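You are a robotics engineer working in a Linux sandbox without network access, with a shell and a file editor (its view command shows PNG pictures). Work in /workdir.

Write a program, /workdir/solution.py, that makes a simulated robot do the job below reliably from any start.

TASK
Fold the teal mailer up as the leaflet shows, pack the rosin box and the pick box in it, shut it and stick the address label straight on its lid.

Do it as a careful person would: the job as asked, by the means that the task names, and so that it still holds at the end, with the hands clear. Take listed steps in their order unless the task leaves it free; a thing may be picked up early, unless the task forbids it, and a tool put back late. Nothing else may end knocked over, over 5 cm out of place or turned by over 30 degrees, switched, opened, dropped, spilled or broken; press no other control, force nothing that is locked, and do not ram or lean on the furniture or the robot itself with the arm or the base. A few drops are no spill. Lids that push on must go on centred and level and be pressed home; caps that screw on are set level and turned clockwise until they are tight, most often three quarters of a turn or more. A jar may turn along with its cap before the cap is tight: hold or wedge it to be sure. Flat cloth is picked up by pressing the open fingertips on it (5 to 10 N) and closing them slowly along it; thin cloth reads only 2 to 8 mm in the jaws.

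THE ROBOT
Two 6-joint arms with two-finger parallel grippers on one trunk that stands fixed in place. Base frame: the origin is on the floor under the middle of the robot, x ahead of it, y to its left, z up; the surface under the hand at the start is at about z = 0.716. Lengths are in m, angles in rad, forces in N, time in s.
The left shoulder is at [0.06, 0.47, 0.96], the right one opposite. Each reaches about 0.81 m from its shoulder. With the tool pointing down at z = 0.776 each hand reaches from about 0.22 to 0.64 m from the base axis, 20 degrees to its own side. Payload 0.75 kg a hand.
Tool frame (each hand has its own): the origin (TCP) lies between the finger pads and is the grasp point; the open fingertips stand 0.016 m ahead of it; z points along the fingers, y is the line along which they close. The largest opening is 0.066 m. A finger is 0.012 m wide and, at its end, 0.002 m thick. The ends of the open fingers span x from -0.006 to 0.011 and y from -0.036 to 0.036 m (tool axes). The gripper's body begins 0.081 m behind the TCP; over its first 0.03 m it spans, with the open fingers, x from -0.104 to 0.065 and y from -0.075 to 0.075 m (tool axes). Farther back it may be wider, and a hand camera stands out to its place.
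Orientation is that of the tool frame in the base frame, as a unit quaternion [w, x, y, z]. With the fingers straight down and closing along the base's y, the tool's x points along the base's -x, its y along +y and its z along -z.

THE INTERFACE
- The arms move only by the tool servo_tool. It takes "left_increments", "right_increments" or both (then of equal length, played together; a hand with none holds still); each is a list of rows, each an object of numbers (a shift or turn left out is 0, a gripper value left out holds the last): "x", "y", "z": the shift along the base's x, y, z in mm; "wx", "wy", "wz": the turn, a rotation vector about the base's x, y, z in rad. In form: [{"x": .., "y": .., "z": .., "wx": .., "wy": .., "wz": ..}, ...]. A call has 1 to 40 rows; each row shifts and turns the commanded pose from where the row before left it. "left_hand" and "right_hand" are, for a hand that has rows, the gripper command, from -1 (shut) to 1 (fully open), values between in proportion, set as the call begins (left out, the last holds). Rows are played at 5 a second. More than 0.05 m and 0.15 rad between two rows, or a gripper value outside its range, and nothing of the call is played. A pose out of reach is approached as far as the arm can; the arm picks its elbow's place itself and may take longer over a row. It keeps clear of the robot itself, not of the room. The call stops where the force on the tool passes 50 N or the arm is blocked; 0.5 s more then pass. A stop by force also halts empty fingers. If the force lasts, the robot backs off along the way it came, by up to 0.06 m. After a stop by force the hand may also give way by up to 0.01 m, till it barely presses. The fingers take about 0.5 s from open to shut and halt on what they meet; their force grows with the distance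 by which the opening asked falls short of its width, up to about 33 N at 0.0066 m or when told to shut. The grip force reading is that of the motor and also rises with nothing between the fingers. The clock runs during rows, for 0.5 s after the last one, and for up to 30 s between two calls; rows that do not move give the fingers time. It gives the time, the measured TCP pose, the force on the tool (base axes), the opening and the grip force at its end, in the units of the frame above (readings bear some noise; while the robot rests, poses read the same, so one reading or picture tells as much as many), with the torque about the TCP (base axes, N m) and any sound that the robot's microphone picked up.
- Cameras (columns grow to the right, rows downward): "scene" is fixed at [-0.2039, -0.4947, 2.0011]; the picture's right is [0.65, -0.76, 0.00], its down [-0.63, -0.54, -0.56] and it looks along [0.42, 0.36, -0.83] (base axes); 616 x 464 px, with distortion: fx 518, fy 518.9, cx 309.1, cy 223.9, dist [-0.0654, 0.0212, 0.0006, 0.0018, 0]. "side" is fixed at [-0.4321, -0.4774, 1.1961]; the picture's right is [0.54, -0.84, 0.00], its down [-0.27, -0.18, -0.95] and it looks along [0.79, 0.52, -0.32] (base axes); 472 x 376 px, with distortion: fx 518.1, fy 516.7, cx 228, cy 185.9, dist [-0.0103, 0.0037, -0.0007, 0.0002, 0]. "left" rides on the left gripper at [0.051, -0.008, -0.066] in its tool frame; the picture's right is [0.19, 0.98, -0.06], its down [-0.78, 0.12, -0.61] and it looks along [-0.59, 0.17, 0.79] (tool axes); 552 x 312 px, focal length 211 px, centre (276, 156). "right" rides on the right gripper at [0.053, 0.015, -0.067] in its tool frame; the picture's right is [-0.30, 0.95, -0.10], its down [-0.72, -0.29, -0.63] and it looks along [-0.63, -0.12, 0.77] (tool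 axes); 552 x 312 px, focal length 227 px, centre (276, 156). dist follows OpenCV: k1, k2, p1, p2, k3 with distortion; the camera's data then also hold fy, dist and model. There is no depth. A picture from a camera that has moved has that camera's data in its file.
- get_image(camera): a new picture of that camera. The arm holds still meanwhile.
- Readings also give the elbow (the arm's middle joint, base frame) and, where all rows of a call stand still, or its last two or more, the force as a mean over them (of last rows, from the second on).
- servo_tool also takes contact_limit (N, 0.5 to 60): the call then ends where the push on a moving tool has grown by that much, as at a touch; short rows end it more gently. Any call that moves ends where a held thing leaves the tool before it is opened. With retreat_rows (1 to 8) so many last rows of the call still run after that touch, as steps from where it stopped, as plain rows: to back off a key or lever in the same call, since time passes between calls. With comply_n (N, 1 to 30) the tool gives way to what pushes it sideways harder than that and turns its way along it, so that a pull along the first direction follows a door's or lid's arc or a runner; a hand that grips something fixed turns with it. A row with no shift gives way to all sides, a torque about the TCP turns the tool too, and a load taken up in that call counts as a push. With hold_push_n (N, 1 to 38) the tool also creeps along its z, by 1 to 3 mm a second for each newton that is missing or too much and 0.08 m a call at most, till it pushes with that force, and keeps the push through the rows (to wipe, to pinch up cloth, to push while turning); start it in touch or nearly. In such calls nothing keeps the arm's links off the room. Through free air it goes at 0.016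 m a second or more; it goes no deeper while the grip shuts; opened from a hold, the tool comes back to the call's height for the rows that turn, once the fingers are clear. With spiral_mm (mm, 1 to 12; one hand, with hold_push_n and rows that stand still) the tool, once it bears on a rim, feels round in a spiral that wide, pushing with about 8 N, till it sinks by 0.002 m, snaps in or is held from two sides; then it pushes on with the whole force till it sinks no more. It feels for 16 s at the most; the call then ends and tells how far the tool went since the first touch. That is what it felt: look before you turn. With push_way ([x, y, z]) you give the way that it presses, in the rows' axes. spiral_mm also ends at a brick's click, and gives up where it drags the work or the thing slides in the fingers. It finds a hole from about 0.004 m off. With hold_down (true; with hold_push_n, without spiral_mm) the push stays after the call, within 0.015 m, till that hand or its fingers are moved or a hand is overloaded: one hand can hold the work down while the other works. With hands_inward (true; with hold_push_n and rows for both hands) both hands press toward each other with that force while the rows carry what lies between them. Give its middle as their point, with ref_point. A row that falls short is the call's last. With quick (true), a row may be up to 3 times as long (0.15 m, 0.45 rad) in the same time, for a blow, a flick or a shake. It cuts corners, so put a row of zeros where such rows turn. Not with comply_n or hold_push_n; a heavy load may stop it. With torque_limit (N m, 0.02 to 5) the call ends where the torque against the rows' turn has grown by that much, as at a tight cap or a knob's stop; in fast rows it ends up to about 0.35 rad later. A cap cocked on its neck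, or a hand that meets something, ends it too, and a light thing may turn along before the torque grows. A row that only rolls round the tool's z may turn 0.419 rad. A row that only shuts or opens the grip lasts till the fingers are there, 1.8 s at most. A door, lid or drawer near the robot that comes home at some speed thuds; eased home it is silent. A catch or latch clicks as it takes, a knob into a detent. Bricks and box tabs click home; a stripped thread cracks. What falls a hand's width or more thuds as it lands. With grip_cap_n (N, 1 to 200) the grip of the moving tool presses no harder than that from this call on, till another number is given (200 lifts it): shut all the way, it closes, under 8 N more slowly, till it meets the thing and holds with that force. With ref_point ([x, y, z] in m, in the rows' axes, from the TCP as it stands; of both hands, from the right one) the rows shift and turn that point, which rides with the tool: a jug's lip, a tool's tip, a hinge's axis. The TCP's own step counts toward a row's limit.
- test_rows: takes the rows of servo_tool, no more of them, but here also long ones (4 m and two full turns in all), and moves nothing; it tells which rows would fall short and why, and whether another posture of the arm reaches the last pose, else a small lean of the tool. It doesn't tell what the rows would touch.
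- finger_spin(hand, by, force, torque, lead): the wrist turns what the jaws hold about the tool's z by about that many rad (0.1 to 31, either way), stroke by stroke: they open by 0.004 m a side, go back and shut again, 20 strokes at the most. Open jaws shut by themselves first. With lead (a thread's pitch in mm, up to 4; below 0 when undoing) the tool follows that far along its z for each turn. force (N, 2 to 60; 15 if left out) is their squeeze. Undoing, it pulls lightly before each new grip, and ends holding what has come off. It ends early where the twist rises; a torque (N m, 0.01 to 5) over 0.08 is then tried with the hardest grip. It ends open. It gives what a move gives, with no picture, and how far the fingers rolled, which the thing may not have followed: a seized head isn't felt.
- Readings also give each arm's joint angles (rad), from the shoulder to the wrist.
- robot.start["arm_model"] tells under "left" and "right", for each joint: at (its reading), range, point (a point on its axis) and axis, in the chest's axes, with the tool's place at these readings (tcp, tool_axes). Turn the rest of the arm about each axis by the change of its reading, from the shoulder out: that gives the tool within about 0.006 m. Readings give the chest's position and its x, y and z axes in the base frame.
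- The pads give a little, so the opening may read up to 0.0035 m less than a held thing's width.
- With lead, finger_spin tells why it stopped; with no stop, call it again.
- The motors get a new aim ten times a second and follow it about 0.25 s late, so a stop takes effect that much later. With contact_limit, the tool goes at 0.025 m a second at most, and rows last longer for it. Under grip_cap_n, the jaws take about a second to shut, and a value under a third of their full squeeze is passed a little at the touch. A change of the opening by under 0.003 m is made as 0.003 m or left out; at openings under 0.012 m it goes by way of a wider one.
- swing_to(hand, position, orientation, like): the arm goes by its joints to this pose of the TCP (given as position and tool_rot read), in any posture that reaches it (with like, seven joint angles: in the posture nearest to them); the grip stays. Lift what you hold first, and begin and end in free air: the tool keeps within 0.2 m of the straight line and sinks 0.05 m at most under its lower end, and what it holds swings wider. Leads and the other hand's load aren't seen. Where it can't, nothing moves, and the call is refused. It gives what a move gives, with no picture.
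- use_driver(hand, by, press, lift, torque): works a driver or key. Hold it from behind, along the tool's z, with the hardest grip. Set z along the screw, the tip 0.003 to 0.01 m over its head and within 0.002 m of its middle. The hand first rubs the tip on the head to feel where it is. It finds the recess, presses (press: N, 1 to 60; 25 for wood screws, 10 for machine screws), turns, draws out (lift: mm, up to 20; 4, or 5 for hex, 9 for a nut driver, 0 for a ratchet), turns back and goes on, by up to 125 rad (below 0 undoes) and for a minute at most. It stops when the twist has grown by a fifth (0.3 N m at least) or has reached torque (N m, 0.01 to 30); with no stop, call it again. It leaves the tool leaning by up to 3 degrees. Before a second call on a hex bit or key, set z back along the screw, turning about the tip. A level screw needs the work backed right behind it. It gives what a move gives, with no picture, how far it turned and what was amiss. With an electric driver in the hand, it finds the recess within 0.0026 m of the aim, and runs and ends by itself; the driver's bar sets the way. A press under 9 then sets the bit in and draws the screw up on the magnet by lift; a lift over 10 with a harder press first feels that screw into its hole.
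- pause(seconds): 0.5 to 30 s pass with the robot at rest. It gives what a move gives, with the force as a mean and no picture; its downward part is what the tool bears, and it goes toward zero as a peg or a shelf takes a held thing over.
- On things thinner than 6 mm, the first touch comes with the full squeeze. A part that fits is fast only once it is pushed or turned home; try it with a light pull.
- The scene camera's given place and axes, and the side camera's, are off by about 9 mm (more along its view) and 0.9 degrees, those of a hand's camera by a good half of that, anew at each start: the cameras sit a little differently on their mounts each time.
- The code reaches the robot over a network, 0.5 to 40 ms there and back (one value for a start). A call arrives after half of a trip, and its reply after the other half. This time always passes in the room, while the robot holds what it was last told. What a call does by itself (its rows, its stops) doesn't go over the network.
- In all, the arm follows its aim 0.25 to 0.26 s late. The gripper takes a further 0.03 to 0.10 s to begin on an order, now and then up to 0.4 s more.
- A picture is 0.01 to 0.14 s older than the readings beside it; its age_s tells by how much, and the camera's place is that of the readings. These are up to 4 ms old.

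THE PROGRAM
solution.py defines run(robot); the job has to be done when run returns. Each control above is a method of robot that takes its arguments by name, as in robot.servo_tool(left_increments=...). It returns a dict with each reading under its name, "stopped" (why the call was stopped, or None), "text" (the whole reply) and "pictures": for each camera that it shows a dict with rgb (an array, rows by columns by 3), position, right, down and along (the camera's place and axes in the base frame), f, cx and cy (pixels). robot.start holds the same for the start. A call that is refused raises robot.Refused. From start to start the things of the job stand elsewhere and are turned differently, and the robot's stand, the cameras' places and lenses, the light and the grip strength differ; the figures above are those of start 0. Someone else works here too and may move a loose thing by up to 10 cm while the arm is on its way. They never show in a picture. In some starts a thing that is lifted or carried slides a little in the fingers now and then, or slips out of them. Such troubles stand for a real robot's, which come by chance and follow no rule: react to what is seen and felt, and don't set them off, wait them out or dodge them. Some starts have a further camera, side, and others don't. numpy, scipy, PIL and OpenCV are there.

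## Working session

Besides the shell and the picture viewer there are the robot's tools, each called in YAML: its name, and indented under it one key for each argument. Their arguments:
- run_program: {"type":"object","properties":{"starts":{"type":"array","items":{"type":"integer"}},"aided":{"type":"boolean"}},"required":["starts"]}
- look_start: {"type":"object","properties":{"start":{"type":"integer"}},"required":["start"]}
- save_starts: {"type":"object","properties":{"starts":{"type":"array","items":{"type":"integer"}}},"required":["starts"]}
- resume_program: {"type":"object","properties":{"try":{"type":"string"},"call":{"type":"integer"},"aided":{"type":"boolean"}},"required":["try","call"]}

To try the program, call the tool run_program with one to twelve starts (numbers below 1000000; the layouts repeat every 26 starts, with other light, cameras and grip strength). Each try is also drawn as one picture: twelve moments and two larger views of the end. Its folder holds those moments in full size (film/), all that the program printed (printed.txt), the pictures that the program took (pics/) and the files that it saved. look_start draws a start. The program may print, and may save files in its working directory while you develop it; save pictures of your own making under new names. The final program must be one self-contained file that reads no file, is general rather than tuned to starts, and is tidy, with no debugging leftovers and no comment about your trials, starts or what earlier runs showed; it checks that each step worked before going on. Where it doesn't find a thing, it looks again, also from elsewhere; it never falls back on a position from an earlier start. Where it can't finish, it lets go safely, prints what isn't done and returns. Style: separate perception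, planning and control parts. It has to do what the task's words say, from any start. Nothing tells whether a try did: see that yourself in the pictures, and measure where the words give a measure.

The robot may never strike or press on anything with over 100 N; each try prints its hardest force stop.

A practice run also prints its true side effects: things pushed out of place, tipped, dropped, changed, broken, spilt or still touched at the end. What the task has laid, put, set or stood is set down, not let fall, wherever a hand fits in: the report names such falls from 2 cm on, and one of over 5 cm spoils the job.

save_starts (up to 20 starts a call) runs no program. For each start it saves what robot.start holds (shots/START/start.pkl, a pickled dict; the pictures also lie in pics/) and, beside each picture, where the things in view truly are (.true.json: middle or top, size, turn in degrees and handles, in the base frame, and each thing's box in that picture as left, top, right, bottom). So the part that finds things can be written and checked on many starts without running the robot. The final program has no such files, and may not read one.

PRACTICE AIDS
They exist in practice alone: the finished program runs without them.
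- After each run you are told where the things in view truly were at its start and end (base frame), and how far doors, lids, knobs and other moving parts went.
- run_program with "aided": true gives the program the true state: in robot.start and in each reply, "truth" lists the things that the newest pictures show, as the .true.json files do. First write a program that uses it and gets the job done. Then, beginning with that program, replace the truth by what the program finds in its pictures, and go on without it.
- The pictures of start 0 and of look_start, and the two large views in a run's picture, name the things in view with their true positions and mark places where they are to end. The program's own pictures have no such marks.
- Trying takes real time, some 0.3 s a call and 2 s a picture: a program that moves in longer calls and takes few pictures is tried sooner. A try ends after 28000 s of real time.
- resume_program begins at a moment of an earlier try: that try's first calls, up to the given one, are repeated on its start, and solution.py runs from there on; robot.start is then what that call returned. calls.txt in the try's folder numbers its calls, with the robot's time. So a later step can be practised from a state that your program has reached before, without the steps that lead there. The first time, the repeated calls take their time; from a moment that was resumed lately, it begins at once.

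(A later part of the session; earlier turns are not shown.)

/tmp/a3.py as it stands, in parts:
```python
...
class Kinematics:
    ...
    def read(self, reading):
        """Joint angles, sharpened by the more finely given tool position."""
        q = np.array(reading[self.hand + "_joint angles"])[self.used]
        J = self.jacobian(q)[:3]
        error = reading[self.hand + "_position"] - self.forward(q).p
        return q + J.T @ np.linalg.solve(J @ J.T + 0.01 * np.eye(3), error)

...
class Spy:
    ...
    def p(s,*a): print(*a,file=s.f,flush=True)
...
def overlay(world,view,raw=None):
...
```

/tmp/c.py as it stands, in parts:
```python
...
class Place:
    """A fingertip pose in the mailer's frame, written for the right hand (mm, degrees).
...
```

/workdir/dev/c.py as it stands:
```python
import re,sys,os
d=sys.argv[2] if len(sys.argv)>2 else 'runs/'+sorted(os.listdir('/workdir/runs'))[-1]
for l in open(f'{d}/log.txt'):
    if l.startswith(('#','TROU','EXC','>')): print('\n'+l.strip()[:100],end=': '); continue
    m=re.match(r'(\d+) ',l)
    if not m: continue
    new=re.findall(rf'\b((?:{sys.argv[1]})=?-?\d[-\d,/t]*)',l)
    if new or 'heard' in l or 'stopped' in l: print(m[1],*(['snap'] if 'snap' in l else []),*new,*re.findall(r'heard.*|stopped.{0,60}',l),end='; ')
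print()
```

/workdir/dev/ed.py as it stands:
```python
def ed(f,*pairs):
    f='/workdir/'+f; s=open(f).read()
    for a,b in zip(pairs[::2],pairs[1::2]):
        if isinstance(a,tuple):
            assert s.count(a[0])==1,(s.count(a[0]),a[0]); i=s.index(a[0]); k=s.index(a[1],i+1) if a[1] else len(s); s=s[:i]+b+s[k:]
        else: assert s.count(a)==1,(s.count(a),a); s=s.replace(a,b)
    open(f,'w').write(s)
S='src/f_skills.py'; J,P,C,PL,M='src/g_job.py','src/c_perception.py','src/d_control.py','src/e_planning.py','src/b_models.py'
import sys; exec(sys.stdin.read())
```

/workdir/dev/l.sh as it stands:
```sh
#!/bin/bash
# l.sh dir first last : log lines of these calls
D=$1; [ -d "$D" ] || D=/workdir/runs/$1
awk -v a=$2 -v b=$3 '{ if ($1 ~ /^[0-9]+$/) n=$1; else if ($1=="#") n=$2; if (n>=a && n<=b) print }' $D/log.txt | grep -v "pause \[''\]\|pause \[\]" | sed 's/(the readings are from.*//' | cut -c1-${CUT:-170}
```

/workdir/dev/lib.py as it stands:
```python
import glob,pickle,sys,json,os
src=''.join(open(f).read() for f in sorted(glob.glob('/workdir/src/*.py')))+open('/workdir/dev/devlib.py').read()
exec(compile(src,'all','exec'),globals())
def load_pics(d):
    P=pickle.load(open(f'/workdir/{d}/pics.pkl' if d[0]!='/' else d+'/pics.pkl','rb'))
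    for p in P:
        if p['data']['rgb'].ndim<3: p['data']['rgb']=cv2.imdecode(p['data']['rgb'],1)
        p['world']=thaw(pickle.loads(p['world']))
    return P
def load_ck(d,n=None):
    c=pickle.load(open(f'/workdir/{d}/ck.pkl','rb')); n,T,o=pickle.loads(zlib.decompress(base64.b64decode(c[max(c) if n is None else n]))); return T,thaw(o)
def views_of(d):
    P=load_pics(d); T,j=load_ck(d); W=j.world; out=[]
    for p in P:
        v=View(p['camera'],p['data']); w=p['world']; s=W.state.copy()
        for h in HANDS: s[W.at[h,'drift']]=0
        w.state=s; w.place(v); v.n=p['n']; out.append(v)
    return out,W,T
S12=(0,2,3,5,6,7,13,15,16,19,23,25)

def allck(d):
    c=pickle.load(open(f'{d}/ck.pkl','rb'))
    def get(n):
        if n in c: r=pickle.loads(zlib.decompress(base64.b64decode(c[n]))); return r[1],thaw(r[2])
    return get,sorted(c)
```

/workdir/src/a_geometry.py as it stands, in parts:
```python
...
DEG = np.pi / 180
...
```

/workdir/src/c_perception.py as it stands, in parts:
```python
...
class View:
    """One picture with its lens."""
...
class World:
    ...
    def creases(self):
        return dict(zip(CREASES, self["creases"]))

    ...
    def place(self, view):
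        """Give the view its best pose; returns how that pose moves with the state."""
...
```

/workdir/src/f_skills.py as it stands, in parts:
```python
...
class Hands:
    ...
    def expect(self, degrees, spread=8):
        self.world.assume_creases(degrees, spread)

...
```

resume_program:
  try: "063_start13"
  call: 416
  aided: true

```text
start 13: the program ran to its end; ended at 1072 s after 91 calls; force stops 0; side effects: none; picture: runs/071_start13/film.png
truly, at the start (base frame, m): teal mailer middle [0.331, 0.014, 0.727], turned -101.0 degrees; rosin box middle [0.228, 0.272, 0.736], turned -67.0 degrees; teal mailer inside top [0.335, 0.013, 0.729], turned -101.0 degrees; pick box middle [0.398, 0.339, 0.735], turned 32.0 degrees; address label middle [0.462, -0.254, 0.801], turned -101.0 degrees; teal mailer right outer wall middle [0.308, -0.109, 0.727], turned to -0.0 degrees (shut 90.0, open 0.0); teal mailer right wall top middle [0.301, -0.143, 0.727], turned to 0.0 degrees (shut 90.0, open 0.0); teal mailer right back ear middle [0.393, -0.113, 0.727], turned to 0.0 degrees (shut 90.0, open 0.0); teal mailer right inner wall middle [0.295, -0.177, 0.727], turned to 0.0 degrees (shut 90.0, open 0.0); teal mailer right front ear middle [0.227, -0.082, 0.727], turned to -0.0 degrees (shut 90.0, open 0.0); teal mailer back wall middle [0.415, -0.002, 0.727], turned to -0.0 degrees (shut 90.0, open 0.0); teal mailer right lid wing middle [0.478, -0.12, 0.727], turned to 0.0 degrees (shut 90.0, open 0.0); teal mailer front wall middle [0.247, 0.03, 0.727], turned to 0.0 degrees (shut 90.0, open 0.0); teal mailer lid middle [0.497, -0.017, 0.727], turned to -0.0 degrees (shut 90.0, open 0.0); label feeder middle [0.502, -0.262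, 0.763], turned -101.0 degrees; teal mailer left inner wall middle [0.366, 0.205, 0.727], turned to 0.0 degrees (shut 90.0, open 0.0)
truly, at the end (base frame, m): teal mailer middle [0.383, 0.039, 0.727], turned -92.0 degrees; rosin box middle [0.381, 0.074, 0.739], turned 87.0 degrees; pick box middle [0.379, 0.018, 0.738], turned -91.0 degrees; address label middle [0.462, -0.254, 0.801], turned -101.0 degrees; teal mailer right wall top middle [0.38, -0.051, 0.79], turned to 93.7 degrees (shut 90.0, open 0.0); teal mailer left wall top middle [0.385, 0.129, 0.79], turned to 93.2 degrees (shut 90.0, open 0.0); teal mailer right outer wall middle [0.38, -0.055, 0.759], turned to 89.6 degrees (shut 90.0, open 0.0); teal mailer left outer wall middle [0.385, 0.132, 0.759], turned to 89.6 degrees (shut 90.0, open 0.0); teal mailer right inner wall middle [0.38, -0.047, 0.759], turned to 85.6 degrees (shut 90.0, open 0.0); teal mailer right lid wing middle [0.382, -0.042, 0.765], turned to 92.3 degrees (shut 90.0, open 0.0); teal mailer left inner wall middle [0.385, 0.125, 0.759], turned to 86.2 degrees (shut 90.0, open 0.0); teal mailer left lid wing middle [0.386, 0.12, 0.765], turned to 92.3 degrees (shut 90.0, open 0.0); label feeder middle [0.502, -0.262, 0.763], turned -101.0 degrees; teal mailer lid middle [0.383, 0.039, 0.788], turned to 91.3 degrees (shut 90.0, open 0.0); teal mailer front wall middle [0.328, 0.04, 0.758], turned to 89.2 degrees (shut 90.0, open 0.0); teal mailer tuck flap middle [0.331, 0.04, 0.758], turned to 88.3 degrees (shut 90.0, open 0.0)
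truly, parts that move: teal mailer right outer wall turns from 90 (shut) to 0 (open) degrees: -0 at the start, -0 to 90.4 on the way, 89.6 at the end; teal mailer right wall top turns from 90 (shut) to 0 (open) degrees: 0 at the start, 0 to 95 on the way, 93.7 at the end; teal mailer right back ear turns from 90 (shut) to 0 (open) degrees: 0 at the start, 0 to 0 on the way, 0 at the end; teal mailer right inner wall turns from 90 (shut) to 0 (open) degrees: 0 at the start, 0 to 99.1 on the way, 85.6 at the end; teal mailer right front ear turns from 90 (shut) to 0 (open) degrees: -0 at the start, -0 to -0 on the way, -0 at the end; teal mailer back wall turns from 90 (shut) to 0 (open) degrees: -0 at the start, -0 to 91.2 on the way, 91.1 at the end; teal mailer right lid wing turns from 90 (shut) to 0 (open) degrees: 0 at the start, 0 to 166 on the way, 92.3 at the end; teal mailer front wall turns from 90 (shut) to 0 (open) degrees: 0 at the start, 0 to 89.5 on the way, 89.2 at the end
```

```bash
cd /workdir && CUT=120 dev/l.sh $(ls runs | tail -1) 478 510 | sed 's/ R3[0-9,/-]*//; s/ P3[0-9,/-]*//'
```

```text
# 478 shut_lid left
479 R 86,-3,79 w60.1 |
480 R 86,-1,69 e0,3,0 F-1,3,17 |
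481 R 87,2,69 e1,6,0 F-5,2,27 | RT=94
482 R 88,3,69 e2,7,0 F-3,0,33 | RT=95 M384,41,728/-91/tilt1t1t1
  see 406/537 404/519 err 2,-2/0.6 RW+6
486 L -119,10,223 w53.5 | M384,40,728/-91/tilt1
487 L 0,50,190 | tuck=57
488 L 1,51,191 |
489 L -3,-8,112 e-3,2,-2 | back=91 lid=38 tuck=105 M384,40,727/-91
490 L -3,-13,102 e-3,0,0 w45.9 | lid=47 tuck=116 stopped in row 4 (left hand): the held thing left the tool; the command
491 R 87,3,69 F-6,4,30 | tuck=115
492 L -3,-11,101 e-3,1,-1 | tuck=118
493 L -3,-15,89 e-3,1,-5 | lid=56 tuck=119
494 L -4,-17,81 e-4,2,-3 | lid=62
495 L -5,-18,71 e-5,4,-4 | back=90 lid=71 tuck=120
496 L -6,-26,72 e-6,4,-5 w52.8 | back=91 lid=74 tuck=102
497 L -5,-31,76 e-5,4,-6 w60.4 | lid=78 tuck=99
498 L -5,-35,64 e-5,3,-1 F4,8,23 | front=89 lid=91 tuck=88
500 L -1,-37,68 e-1,0,-3 w60.1 |
501 L -1,-37,132 e-1,0,-3 |
502 L -227,-72,146 e-2,0,-4 w66.0 |
503 R 147,-21,96 e1,-2,-3 | RT=94 M383,39,727/-92
504 R 226,-73,146 e1,-1,-4 w66.0 |
505 snap right | front=89 back=91? lid=91 tuck=88 LFE=90? LBE=90? LO=90 LT=93 LI=86 LW=92 RFE=90? RBE=90? RO=90 RT=94 RI
507 snap right | front=89 back=91? lid=91 tuck=88 LFE=90? LBE=90? LO=90 LT=93 LI=86 LW=92 RFE=90? RBE=90? RO=90 RT=94 RI
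```

```bash
cd /workdir
python3 dev/ed.py <<'E'
ed(S,'Place(86, -4, 69, out=60)','Place(86.5, -4, 69, out=60)','''        self.expect({"tuck": 90, "left wing": 92, "right wing": 92}, 2)''','''        self.expect({"left wing": 92, "right wing": 92}, 2)''',
'''"""Take the tuck flap by its side edge and roll it over with the wrist."""''','''"""Take the tuck flap by its side edge and roll it over, leaving it springy enough to hold the lid shut."""''')
ed(J,'{"tuck": 53}, 18','{"tuck": 56}, 18','{"lid": 91}, 7','{"lid": 91, "tuck": 88}, 7')
E
for r in 063_start2 063_start3 063_start6 063_start7 063_start19 063_start13 063_start23; do echo -n "$r "; python3 dev/c.py 'front|LFE|RFE' runs/$r | awk '/fold_front/{p=1} /lock_side/{if(p)exit} p' | cut -d: -f2 | tr '\n' '/' | sed -E 's/[0-9]+ (front|LFE|RFE)/\1/g; s/front=/f/g; s/FE=//g; s/; /;/g' | cut -c1-330; echo; done; n=$(grep "^# [0-9]* fold_ears" runs/063_start23/log.txt | head -1 | cut -d' ' -f2); CUT=130 dev/l.sh 063_start23 $((n-18)) $n
```

```text
063_start2  / fR3;fR1;fL-1;f128;fL-R-28;fL-R-25;/ L5;L30;fL133;fL166;L94;f86;/ R14;R35;fR129;fR166;R94;f88;/ / / L93;f91;/

063_start3  / fR2;fR1;f39;fL-1;fL-R-17;fL-R-10;/ L13;L36;fL129;fL166;L95;f83;/ R13;R36;fR128;fR165;R94;f85;/ / L106;L95;L92;/ L89;f88;/

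063_start6  / fR4;fR1;fL3;fL-1;fL-R-17;fL-R-8;/ L13;L34;fL130;fL166;L94;f83;/ / / / / R13;R38;fR128;fR165;R94;f83;/ / L102;L94;fL92;/ L91;f87;/

063_start7  / fR2;fR1;f57;fL-1;fL-R-26;f92;/ / L7;L33;fL131;fL165;L93;f86;/ R13;R36;fR130;fR165;R94;f86;/ / / L98;L93;/ L92;f90;/

063_start19  / fL5;f6;fR-1;f128;fL-R-20;fL-R-14;/ L10;L38;fL130;fL166;L94;f84;/ / R15;R36;fR128;fR167;R95;f86;/ / L89;/ f89;/

063_start13  / fL4;fL1;f56;f127;fL-R-13;fL-R-10;/ / L12;L36;fL127;fL167;L94;f84;/ R14;R36;fR127;fR166;R94;f84;/ / / L95;L91;fL89;/ f88;/

063_start23  / fR4;fR1;fL4;fL-1;f134;f79;/ L16;L40;fL128;fL166;L94;f79;/ R15;R38;fR125;fR166;R94;f78;/ / / L98;L100;fL102;/ L94;f80;/

178 L -146,-2,5 F-2,-3,24 |
179 L -146,-2,5 F-3,-11,32 |
180 L -146,-2,5 F-3,-9,33 |
  see 333/577 374/569 err 2,1/-0.2
184 R -6,-88,6 |
185 R -6,-55,44 e-1,-14,-6 | front=25 LFE=4 LBE=-13 LO=6 LT=5 M408,48,750/-94/tilt11
186 R -9,-7,47 e-4,-8,2 w44.2 | front=90 back=87 LFE=-1 LT=1 M421,50,727/-91
187 R -8,8,29 e-3,-5,4 w43.5 | front=134
189 R 98,-59,109 e-2,0,2 w43.9 | front=79
190 R 223,-72,151 e-2,0,1 w66.0 |
191 L -152,0,105 | M419,50,727/-91
192 L -225,-72,150 w66.0 |
  see 880/1209 888/1227 847/1237 886/1127 err 4,1/-0.0 front+12
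  WRONG front 91 is 79
# 196 fold_ears left
```

```bash
cd /workdir && sed -n '/    def cover(self/,/^class Chart/p' src/c_perception.py; cat > /tmp/t.py <<'E'
exec(open('/workdir/dev/lib.py').read())
d='runs/063_start23'; P={p['n']:p for p in load_pics(d)}; get,ns=allck(d); T,j=get(196); w=j.world; ims=[]
for n in (195,196):
    v=View(P[n]['camera'],P[n]['data']); w.place(v); ims.append(overlay(w,v)[100:560,200:900])
cv2.imwrite('v/a.png',np.hstack(ims)); print({k:round(v/DEG) for k,v in w.creases.items()},[T['teal mailer '+k]['now'] for k in ('left front ear','right front ear')])
E
python3 /tmp/t.py
```

```text
    def cover(self, views):
        """The votes for and against teal inside the mailer's silhouette; all the teal in a picture counts about 1."""
        poses = panel_poses(self.mailer, self.creases)
        outlines = [poses[name](panel.outline) for name, panel in PANELS.items()]
        return np.concatenate([view.teal_shares[view.silhouette(outlines) > 0] for view in views])

    def search_mailer(self, views):
        """Move the mailer and its unsure creases to where its silhouette covers the teal best."""
        spreads = np.sqrt(np.diag(self.cov))
        unsure = [i for i in self.at["creases"] if spreads[i] > 5 * DEG]
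        index = np.r_[self.at["mailer"][[0, 1, 5]], unsure].astype(int)
        scale, expected = np.r_[0.03, 0.03, 0.15, spreads[unsure]], self.state[index]

        def worth(offsets):
            self.state[index] = expected + offsets * scale
            self.state[unsure] = self.state[unsure].clip(-45 * DEG, 105 * DEG)
            return self.cover(views).sum() - 0.004 * np.log1p(offsets ** 2).sum()

        shifts = np.linspace(-4, 4, 7)
        best = max((np.r_[x, y, np.zeros(len(index) - 2)] for x in shifts for y in shifts), key=worth)
        for steps in ((0.5, 1, 2, 3, 4), (0.5, 1, 2), (0.25, 0.5, 1, 2, 3), (0.15, 0.4), (0.08, 0.25), (0.05, 0.15)):
            for way in np.eye(len(index)):
                best = max((best + step * way for step in np.r_[0, steps, np.negative(steps)]), key=worth)
        worth(best)
        self.assume(index, self.state[index], np.r_[7 * MM, 7 * MM, 0.04, np.full(len(unsure), 4.9 * DEG)])

    def see_mailer(self, view, least_share=0.3):
        """Fit everything to the mailer's outline against what lies behind it."""
        owners, flat_points, flat_tangents, flat_outwards = EDGES
        signal, tealness = view.teal_excess, view.tealness
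        inside, outside = tealness > 0.1, (tealness < 0) & (view.brightness > 70)

        def measure(reach_of):
            camera_motion = self.place(view)
            poses = panel_poses(self.mailer, self.creases)
            turns = np.array([poses[name].R for name in PANELS])[owners]
            points = np.einsum("nij,nj->ni", turns, flat_points) + np.array([poses[name].p for name in PANELS])[owners]
            tangents, outwards = (np.einsum("nij,nj->ni", turns, v) for v in (flat_tangents, flat_outwards))
            sight = unit(view.pose.p - points)
            facing = np.sum(sight * turns[:, :, 2], axis=1)
            points = points + turns[:, :, 2] * (np.sign(facing) * CARD / 2)[:, None]
            pixels, normals, by_point = view.across(points, tangents, outwards)
            keep = view.shows(points) & (np.abs(facing) > 0.15)
            for beyond in (5, 1.8 * MM * np.linalg.norm(by_point, axis=1, keepdims=True)):
                keep &= np.isinf(card_hits(poses, view.pose.p, view.pose.p + view.rays(pixels + beyond * normals)))
            keep &= view.sample(view.brightness, pixels) > 50
            if not keep.any():
                return [], [], 1
            points, by_point = points[keep], by_point[keep]
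            slopes = -np.c_[by_point, cross(points - view.pose.p, by_point)] @ camera_motion
            slopes[:, self.at["mailer"]] = np.c_[by_point, cross(points - self.mailer.p, by_point)]
            for index, name in enumerate(PANELS):
                mine = owners[keep] == index
                while name != "floor" and mine.any():
                    panel = PANELS[name]
                    swing = cross(poses[name].R @ panel.axis, points[mine] - poses[name](panel.pivot))
                    slopes[mine, self.at[name][0]] = np.sum(swing * by_point[mine], axis=1)
                    name = panel.parent
            offsets, found = find_steps(view, pixels[keep], normals[keep], reach_of(slopes), signal, inside, outside)
            return offsets[found], slopes[found], len(points)

        result = self._update(measure, least_share)
        self.place(view)
        return result

    def find_mailer(self, views, guesses):
        """Fit the mailer as it is believed to be or, if that does clearly better, with one of the guesses at its creases.

        Returns whether it looks like the pictures then.
        """
        before, trials = (self.state, self.cov), []
        for guess in ({}, *guesses):
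            self.state, self.cov = copy.deepcopy(before)
            self.assume_creases(guess, 12)
            self.place_all(views)
            self.search_mailer(views)
            good, sought = np.sum([self.see_mailer(view) for view in views], axis=0)
            teal = self.cover(self.place_all(views)).sum() / len(views)
            trials.append(((0.95 if guess else 1) * good - sought / 3 + 4000 * teal, self.state, self.cov))
        _, self.state, self.cov = max(trials, key=lambda trial: trial[0])
        votes = self.cover(self.place_all(views))
        return votes[votes > 0].sum() > 0.7 * np.abs(votes).sum()


class Chart:
{'front': 91, 'back': 88, 'lid': 1, 'tuck': 1, 'left front ear': -3, 'left back ear': -13, 'left outer': 0, 'left top': 0, 'left inner': 0, 'left wing': -1, 'right front ear': -1, 'right back ear': -18, 'right outer': 0, 'right top': 0, 'right inner': 0, 'right wing': 5} [-1.0, -0.1]
```

View /workdir/v/a.png

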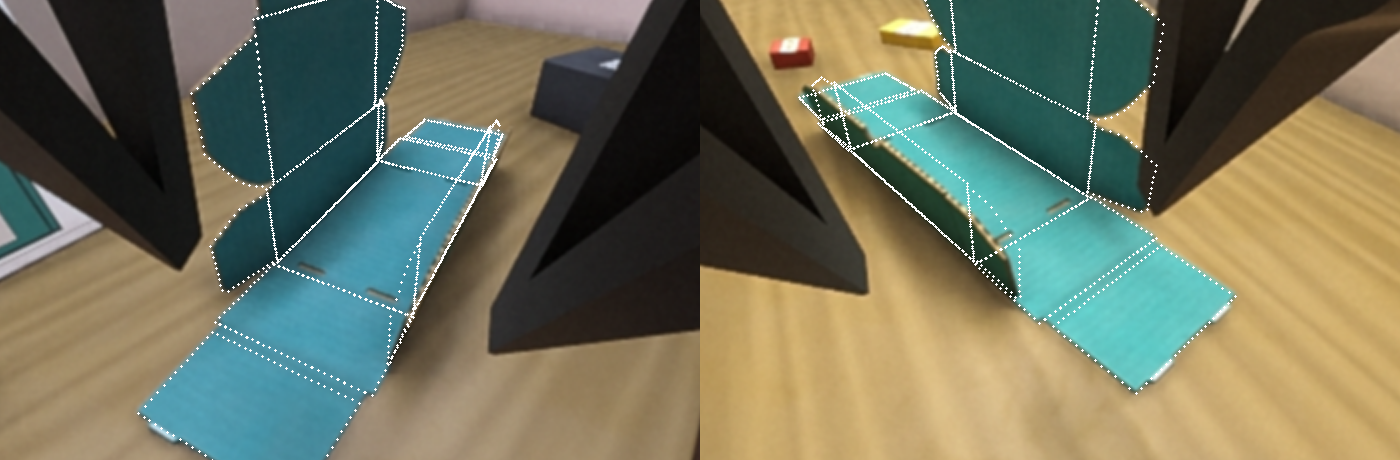

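```bash
cd /workdir && wc -l src/*.py && cat src/g_job.py
```

```text
    97 src/a_geometry.py
   204 src/b_models.py
   613 src/c_perception.py
   209 src/d_control.py
   217 src/e_planning.py
   639 src/f_skills.py
   221 src/g_job.py
  2200 total
# ======================================================================================
# The job
# ======================================================================================

ASIDE = Place(300, -85, 260)
CALIBRATION = (Place(40, 50, 170, fore=-5, twist=90), Place(30, -10, 130, out=15, twist=63), Place(10, 40, 110),
               Place(115, 10, 70, out=25), Place(120, -50, 75, fore=-10, twist=-59), Place(100, -40, 60, out=10),
               Place(110, 60, 65, out=30, twist=90), Place(120, 0, 90, out=-5, twist=121),
               Place(100, -20, 200, out=10, fore=12, twist=100))
OVERLOOK = (Place(200, -45, 210), Place(350, -45, 210), Place(500, -65, 210))
TRIES = 5

# What shows that a step worked: the degrees at which its creases usually rest and by how much they may fall short,
# the number of tabs that have clicked home by then, and the box that is in the mailer.
# A step that was cut short is done again, unless it can be done only once and has worked all the same.
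Step = namedtuple("Step", "words skill hands creases short clicks box once", defaults=({}, 0, 0, None, False))


class Job(Handling):
    def __init__(self, robot):
        world = World(robot.start)
        super().__init__(world, Arms(robot, world))
        self.done = 0

    def agenda(self):
        """The steps that are still to do, in the leaflet's order."""
        things = self.bench.things if self.bench else {}
        takers = {name: [plan_box_grip(self.room, name, things[name])[1]] if name in things else HANDS for name in BOXES}
        labeller = "left" if "feeder" in things and things["feeder"].p[1] > 0 else "right"
        return [
            Step("raise the back wall", "raise_back_wall", HANDS, {"back": 41}, 16, once=True),
            Step("fold the back wall", "fold_back_wall", HANDS, {"back": 90}, 11),
            Step("fold the front wall", "fold_front_wall", HANDS, {"front": 89}, 11),
            *[Step(f"fold the {side} ears in", "fold_ears", [side], {f"{side} front ear": 94, f"{side} back ear": 94}, 35)
              for side in HANDS],
            *[Step(f"roll the {side} side wall in", "fold_side", [side],
                   {f"{side} {part}": 90 for part in ("outer", "top", "inner")}, 20, clicks, once=True)
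              for side, clicks in zip(HANDS, (2, 4))],
            *[Step(f"pack the {name}", "pack", takers[name], box=name, once=True) for name in BOX_SEATS],
            Step("fold the tuck flap", "fold_tuck", HANDS, {"tuck": 56}, 18),
            *[Step(f"fold the lid's {side} wing", "fold_wing", [side], {f"{side} wing": 94}, 16) for side in HANDS[::-1]],
            Step("shut the lid", "shut_lid", HANDS, {"lid": 91, "tuck": 88}, 7),
            Step("get at the label", "present_label", [labeller]),
            Step("lay the label on the lid", "lay_label", [labeller]),
            Step("press the label down", "press_label", [OTHER[labeller]]),
            Step("leave the feeder as it stood", "return_feeder", [labeller]),
        ][self.done:]

    # ---- looking -----------------------------------------------------------------------

    def ahead(self, x=0.385, y=0.0):
        """The hands in the frame that a mailer lying square in front of the robot would have."""
        return self.at(Pose([x, y, self.world.mailer.p[2]]).turned(-np.pi / 2))

    def tour(self, hand, hands, places):
        """A picture from each of the places that the hand can reach."""
        for place in places:
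            try:
                hands.fly(hand, place, opening=66)
            except Trouble:
                continue
            yield self.arms.look(hand)
        self.ahead().fly(hand, ASIDE)

    def calibrate(self):
        """Learn the errors of arms and cameras from views of the flat blank. Gives the widest of these views."""
        world, arms = self.world, self.arms
        arms.move({hand: self.ahead().poses(hand, [ASIDE]) for hand in HANDS}, free=True)
        views = [arms.look(camera) for camera in (*world.fixed, *HANDS)]
        score, pose = locate_blank(world, views)
        self.check(score > 0.5, "the mailer is not in sight")
        world.assume_mailer(pose, 12 * MM, 0.05)
        wide = {view.camera: view for view in views}
        for camera in world.fixed:
            world.see_mailer(wide[camera])
        over = self.ahead(*np.clip(pose([0, 0.03, 0])[:2], (0.32, -0.08), (0.37, 0.06)))
        for hand in HANDS:
            for count, view in enumerate(self.tour(hand, over, CALIBRATION)):
                if count < 2:
                    world.see_fingers(view)
                good, sought = world.see_mailer(view, 0.45)
                if good < 0.45 * sought:
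                    self.survey(hand)
                wide[hand] = view
        return list(wide.values())

    def look_around(self, earlier=()):
        """Find the things on the table from above."""
        bench = self.bench
        views = [view for hand in HANDS for view in self.tour(hand, self.ahead(), OVERLOOK)]
        views += [self.arms.look(camera) for camera in self.world.fixed]
        bench.map_table([*views, *earlier])
        if earlier:
            bench.find_stand()
            bench.find_wall()
        bench.find_feeder(views)
        for name in self.loose_boxes():
            bench.find_box(name, views)

    def loose_boxes(self):
        return [step.box for step in self.agenda() if step.box]

    def prepare(self):
        views = self.calibrate()
        self.bench = Bench(self.world, views)
        self.look_around(views)

    # ---- making room -------------------------------------------------------------------

    def park(self):
        for hand in HANDS:
            options = [(hand, [PARKED.moved(x=x, y=y)]) for x, y in ((0, 0), (-40, -40), (40, 0), (0, 50), (-70, -70))]
            self.fly(hand, *roomiest(self.room, options, 66, [self.world.mailer])[1], opening=66)

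    def clear_boxes(self, busy):
        """Carry the boxes out of the work area. Returns whether any lay in it."""
        things = self.bench.things
        grips = {name: plan_box_grip(self.room, name, things[name]) for name in self.loose_boxes()
                 if name in things and busy.query(things[name].p[:2])[0] < np.hypot(*BOXES[name][:2]) / 2 + 0.025}
        for name in sorted(grips, key=lambda name: -grips[name][0]):
            hand = grips[name][1]
            self.take_box(hand, name)
            spot = plan_parking(self.room, self.bench, busy, name, hand, things[name]) or things[name]
            self.move_box(hand, spot)
            things[name] = spot
        return bool(grips)

    def make_room(self, steps):
        """Clear the boxes away and slide the mailer until the first of the steps has room. Gives the hand for it."""
        sweeps = rehearse(self.world, steps)
        for _ in range(5):
            plan = plan_stations(self.room, sweeps)
            station, hand = plan[0]
            if (station or not steps[0].box) and self.clear_boxes(work_area(self.world, plan, sweeps)) and not station:
                self.park()
            if not station:
                break
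            for goal in plan_slide(self.room, station):
                if all(map(self.stands, HANDS)):
                    self.carry(goal)
                else:
                    self.drag(goal)
                self.park()
                self.survey(*HANDS)
        return hand

    # ---- doing the steps ---------------------------------------------------------------

    def back_off(self):
        """Set down what is held, let go, and draw the hands out the way that they point; a hand that holds the mailer goes last."""
        for hand, (frame, width) in list(self.carried.items()):
            with suppress(Trouble):
                if abs(self.grip(hand, 0) - width) < 5:
                    self.arms.move({hand: self.world.tip(hand).shifted(40 * MM * EZ)}, carrying=True)
                    self.move_box(hand, frame)
        self.carried.clear()
        for hand in sorted(HANDS, key=self.force):
            tip = self.world.tip(hand)
            clear = tip.shifted(10 * MM * EZ - 75 * MM * tip.R[:, 2])
            with suppress(Trouble):
                self.arms.move({hand: [tip, tip.shifted(4 * MM * EZ), clear]}, speed=0.06,
                               grip={hand: self.world.opening[hand] + 22 * MM}, grip_cap_n=200)
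            with suppress(Trouble):
                self.ahead().fly(hand, ASIDE, opening=66)

    def inspect(self, step):
        """Look whether the step has had its effect. Gives the pictures."""
        self.expect(step.creases, 4)
        doubtful = step.creases and not 0 < step.clicks <= self.clicks()
        views = self.survey(*HANDS, guesses=[{name: share * angle for name, angle in step.creases.items()}
                                             for share in (0.05, 0.55) if doubtful])
        for name, angle in step.creases.items():
            self.check(self.angle(name) > angle - step.short, f"the {name} crease is at {self.angle(name):.0f} degrees")
        self.check(self.clicks() >= step.clicks, "a tab has not clicked into its slot")
        self.check(not step.box or self.bench.packed(step.box), f"the {step.box} is not in the mailer")
        return views

    def recover(self, step):
        """Get clear and take stock after some trouble. Returns whether the step can count as done."""
        self.back_off()
        with suppress(Trouble):
            self.survey(*HANDS, guesses=[step.creases])
        try:
            self.look_around()
            self.park()
            self.inspect(step)
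        except Trouble:
            return False
        return step.once

    def do_next_step(self):
        for tries_left in reversed(range(TRIES)):
            steps = self.agenda()
            try:
                self.perform(steps[0], self.make_room(steps))
                views = self.inspect(steps[0])
                for name in set(self.loose_boxes()) - {steps[0].box}:
                    self.bench.follow_box(name, views)
                break
            except Trouble as trouble:
                if not tries_left:
                    raise
                print(f"Trying again to {steps[0].words}: {trouble}.")
                if self.recover(steps[0]):
                    break
        self.done += 1

    def work(self):
        self.prepare()
        while self.agenda():
            self.do_next_step()


def run(robot):
    job = Job(robot)
    try:
        job.work()
        print("Done: the mailer is folded, packed, shut and labelled.")
    except (Trouble, robot.Refused) as trouble:
        job.back_off()
        print(f"Stopped: {trouble}. Not done: {', '.join(step.words for step in job.agenda())}.")
```

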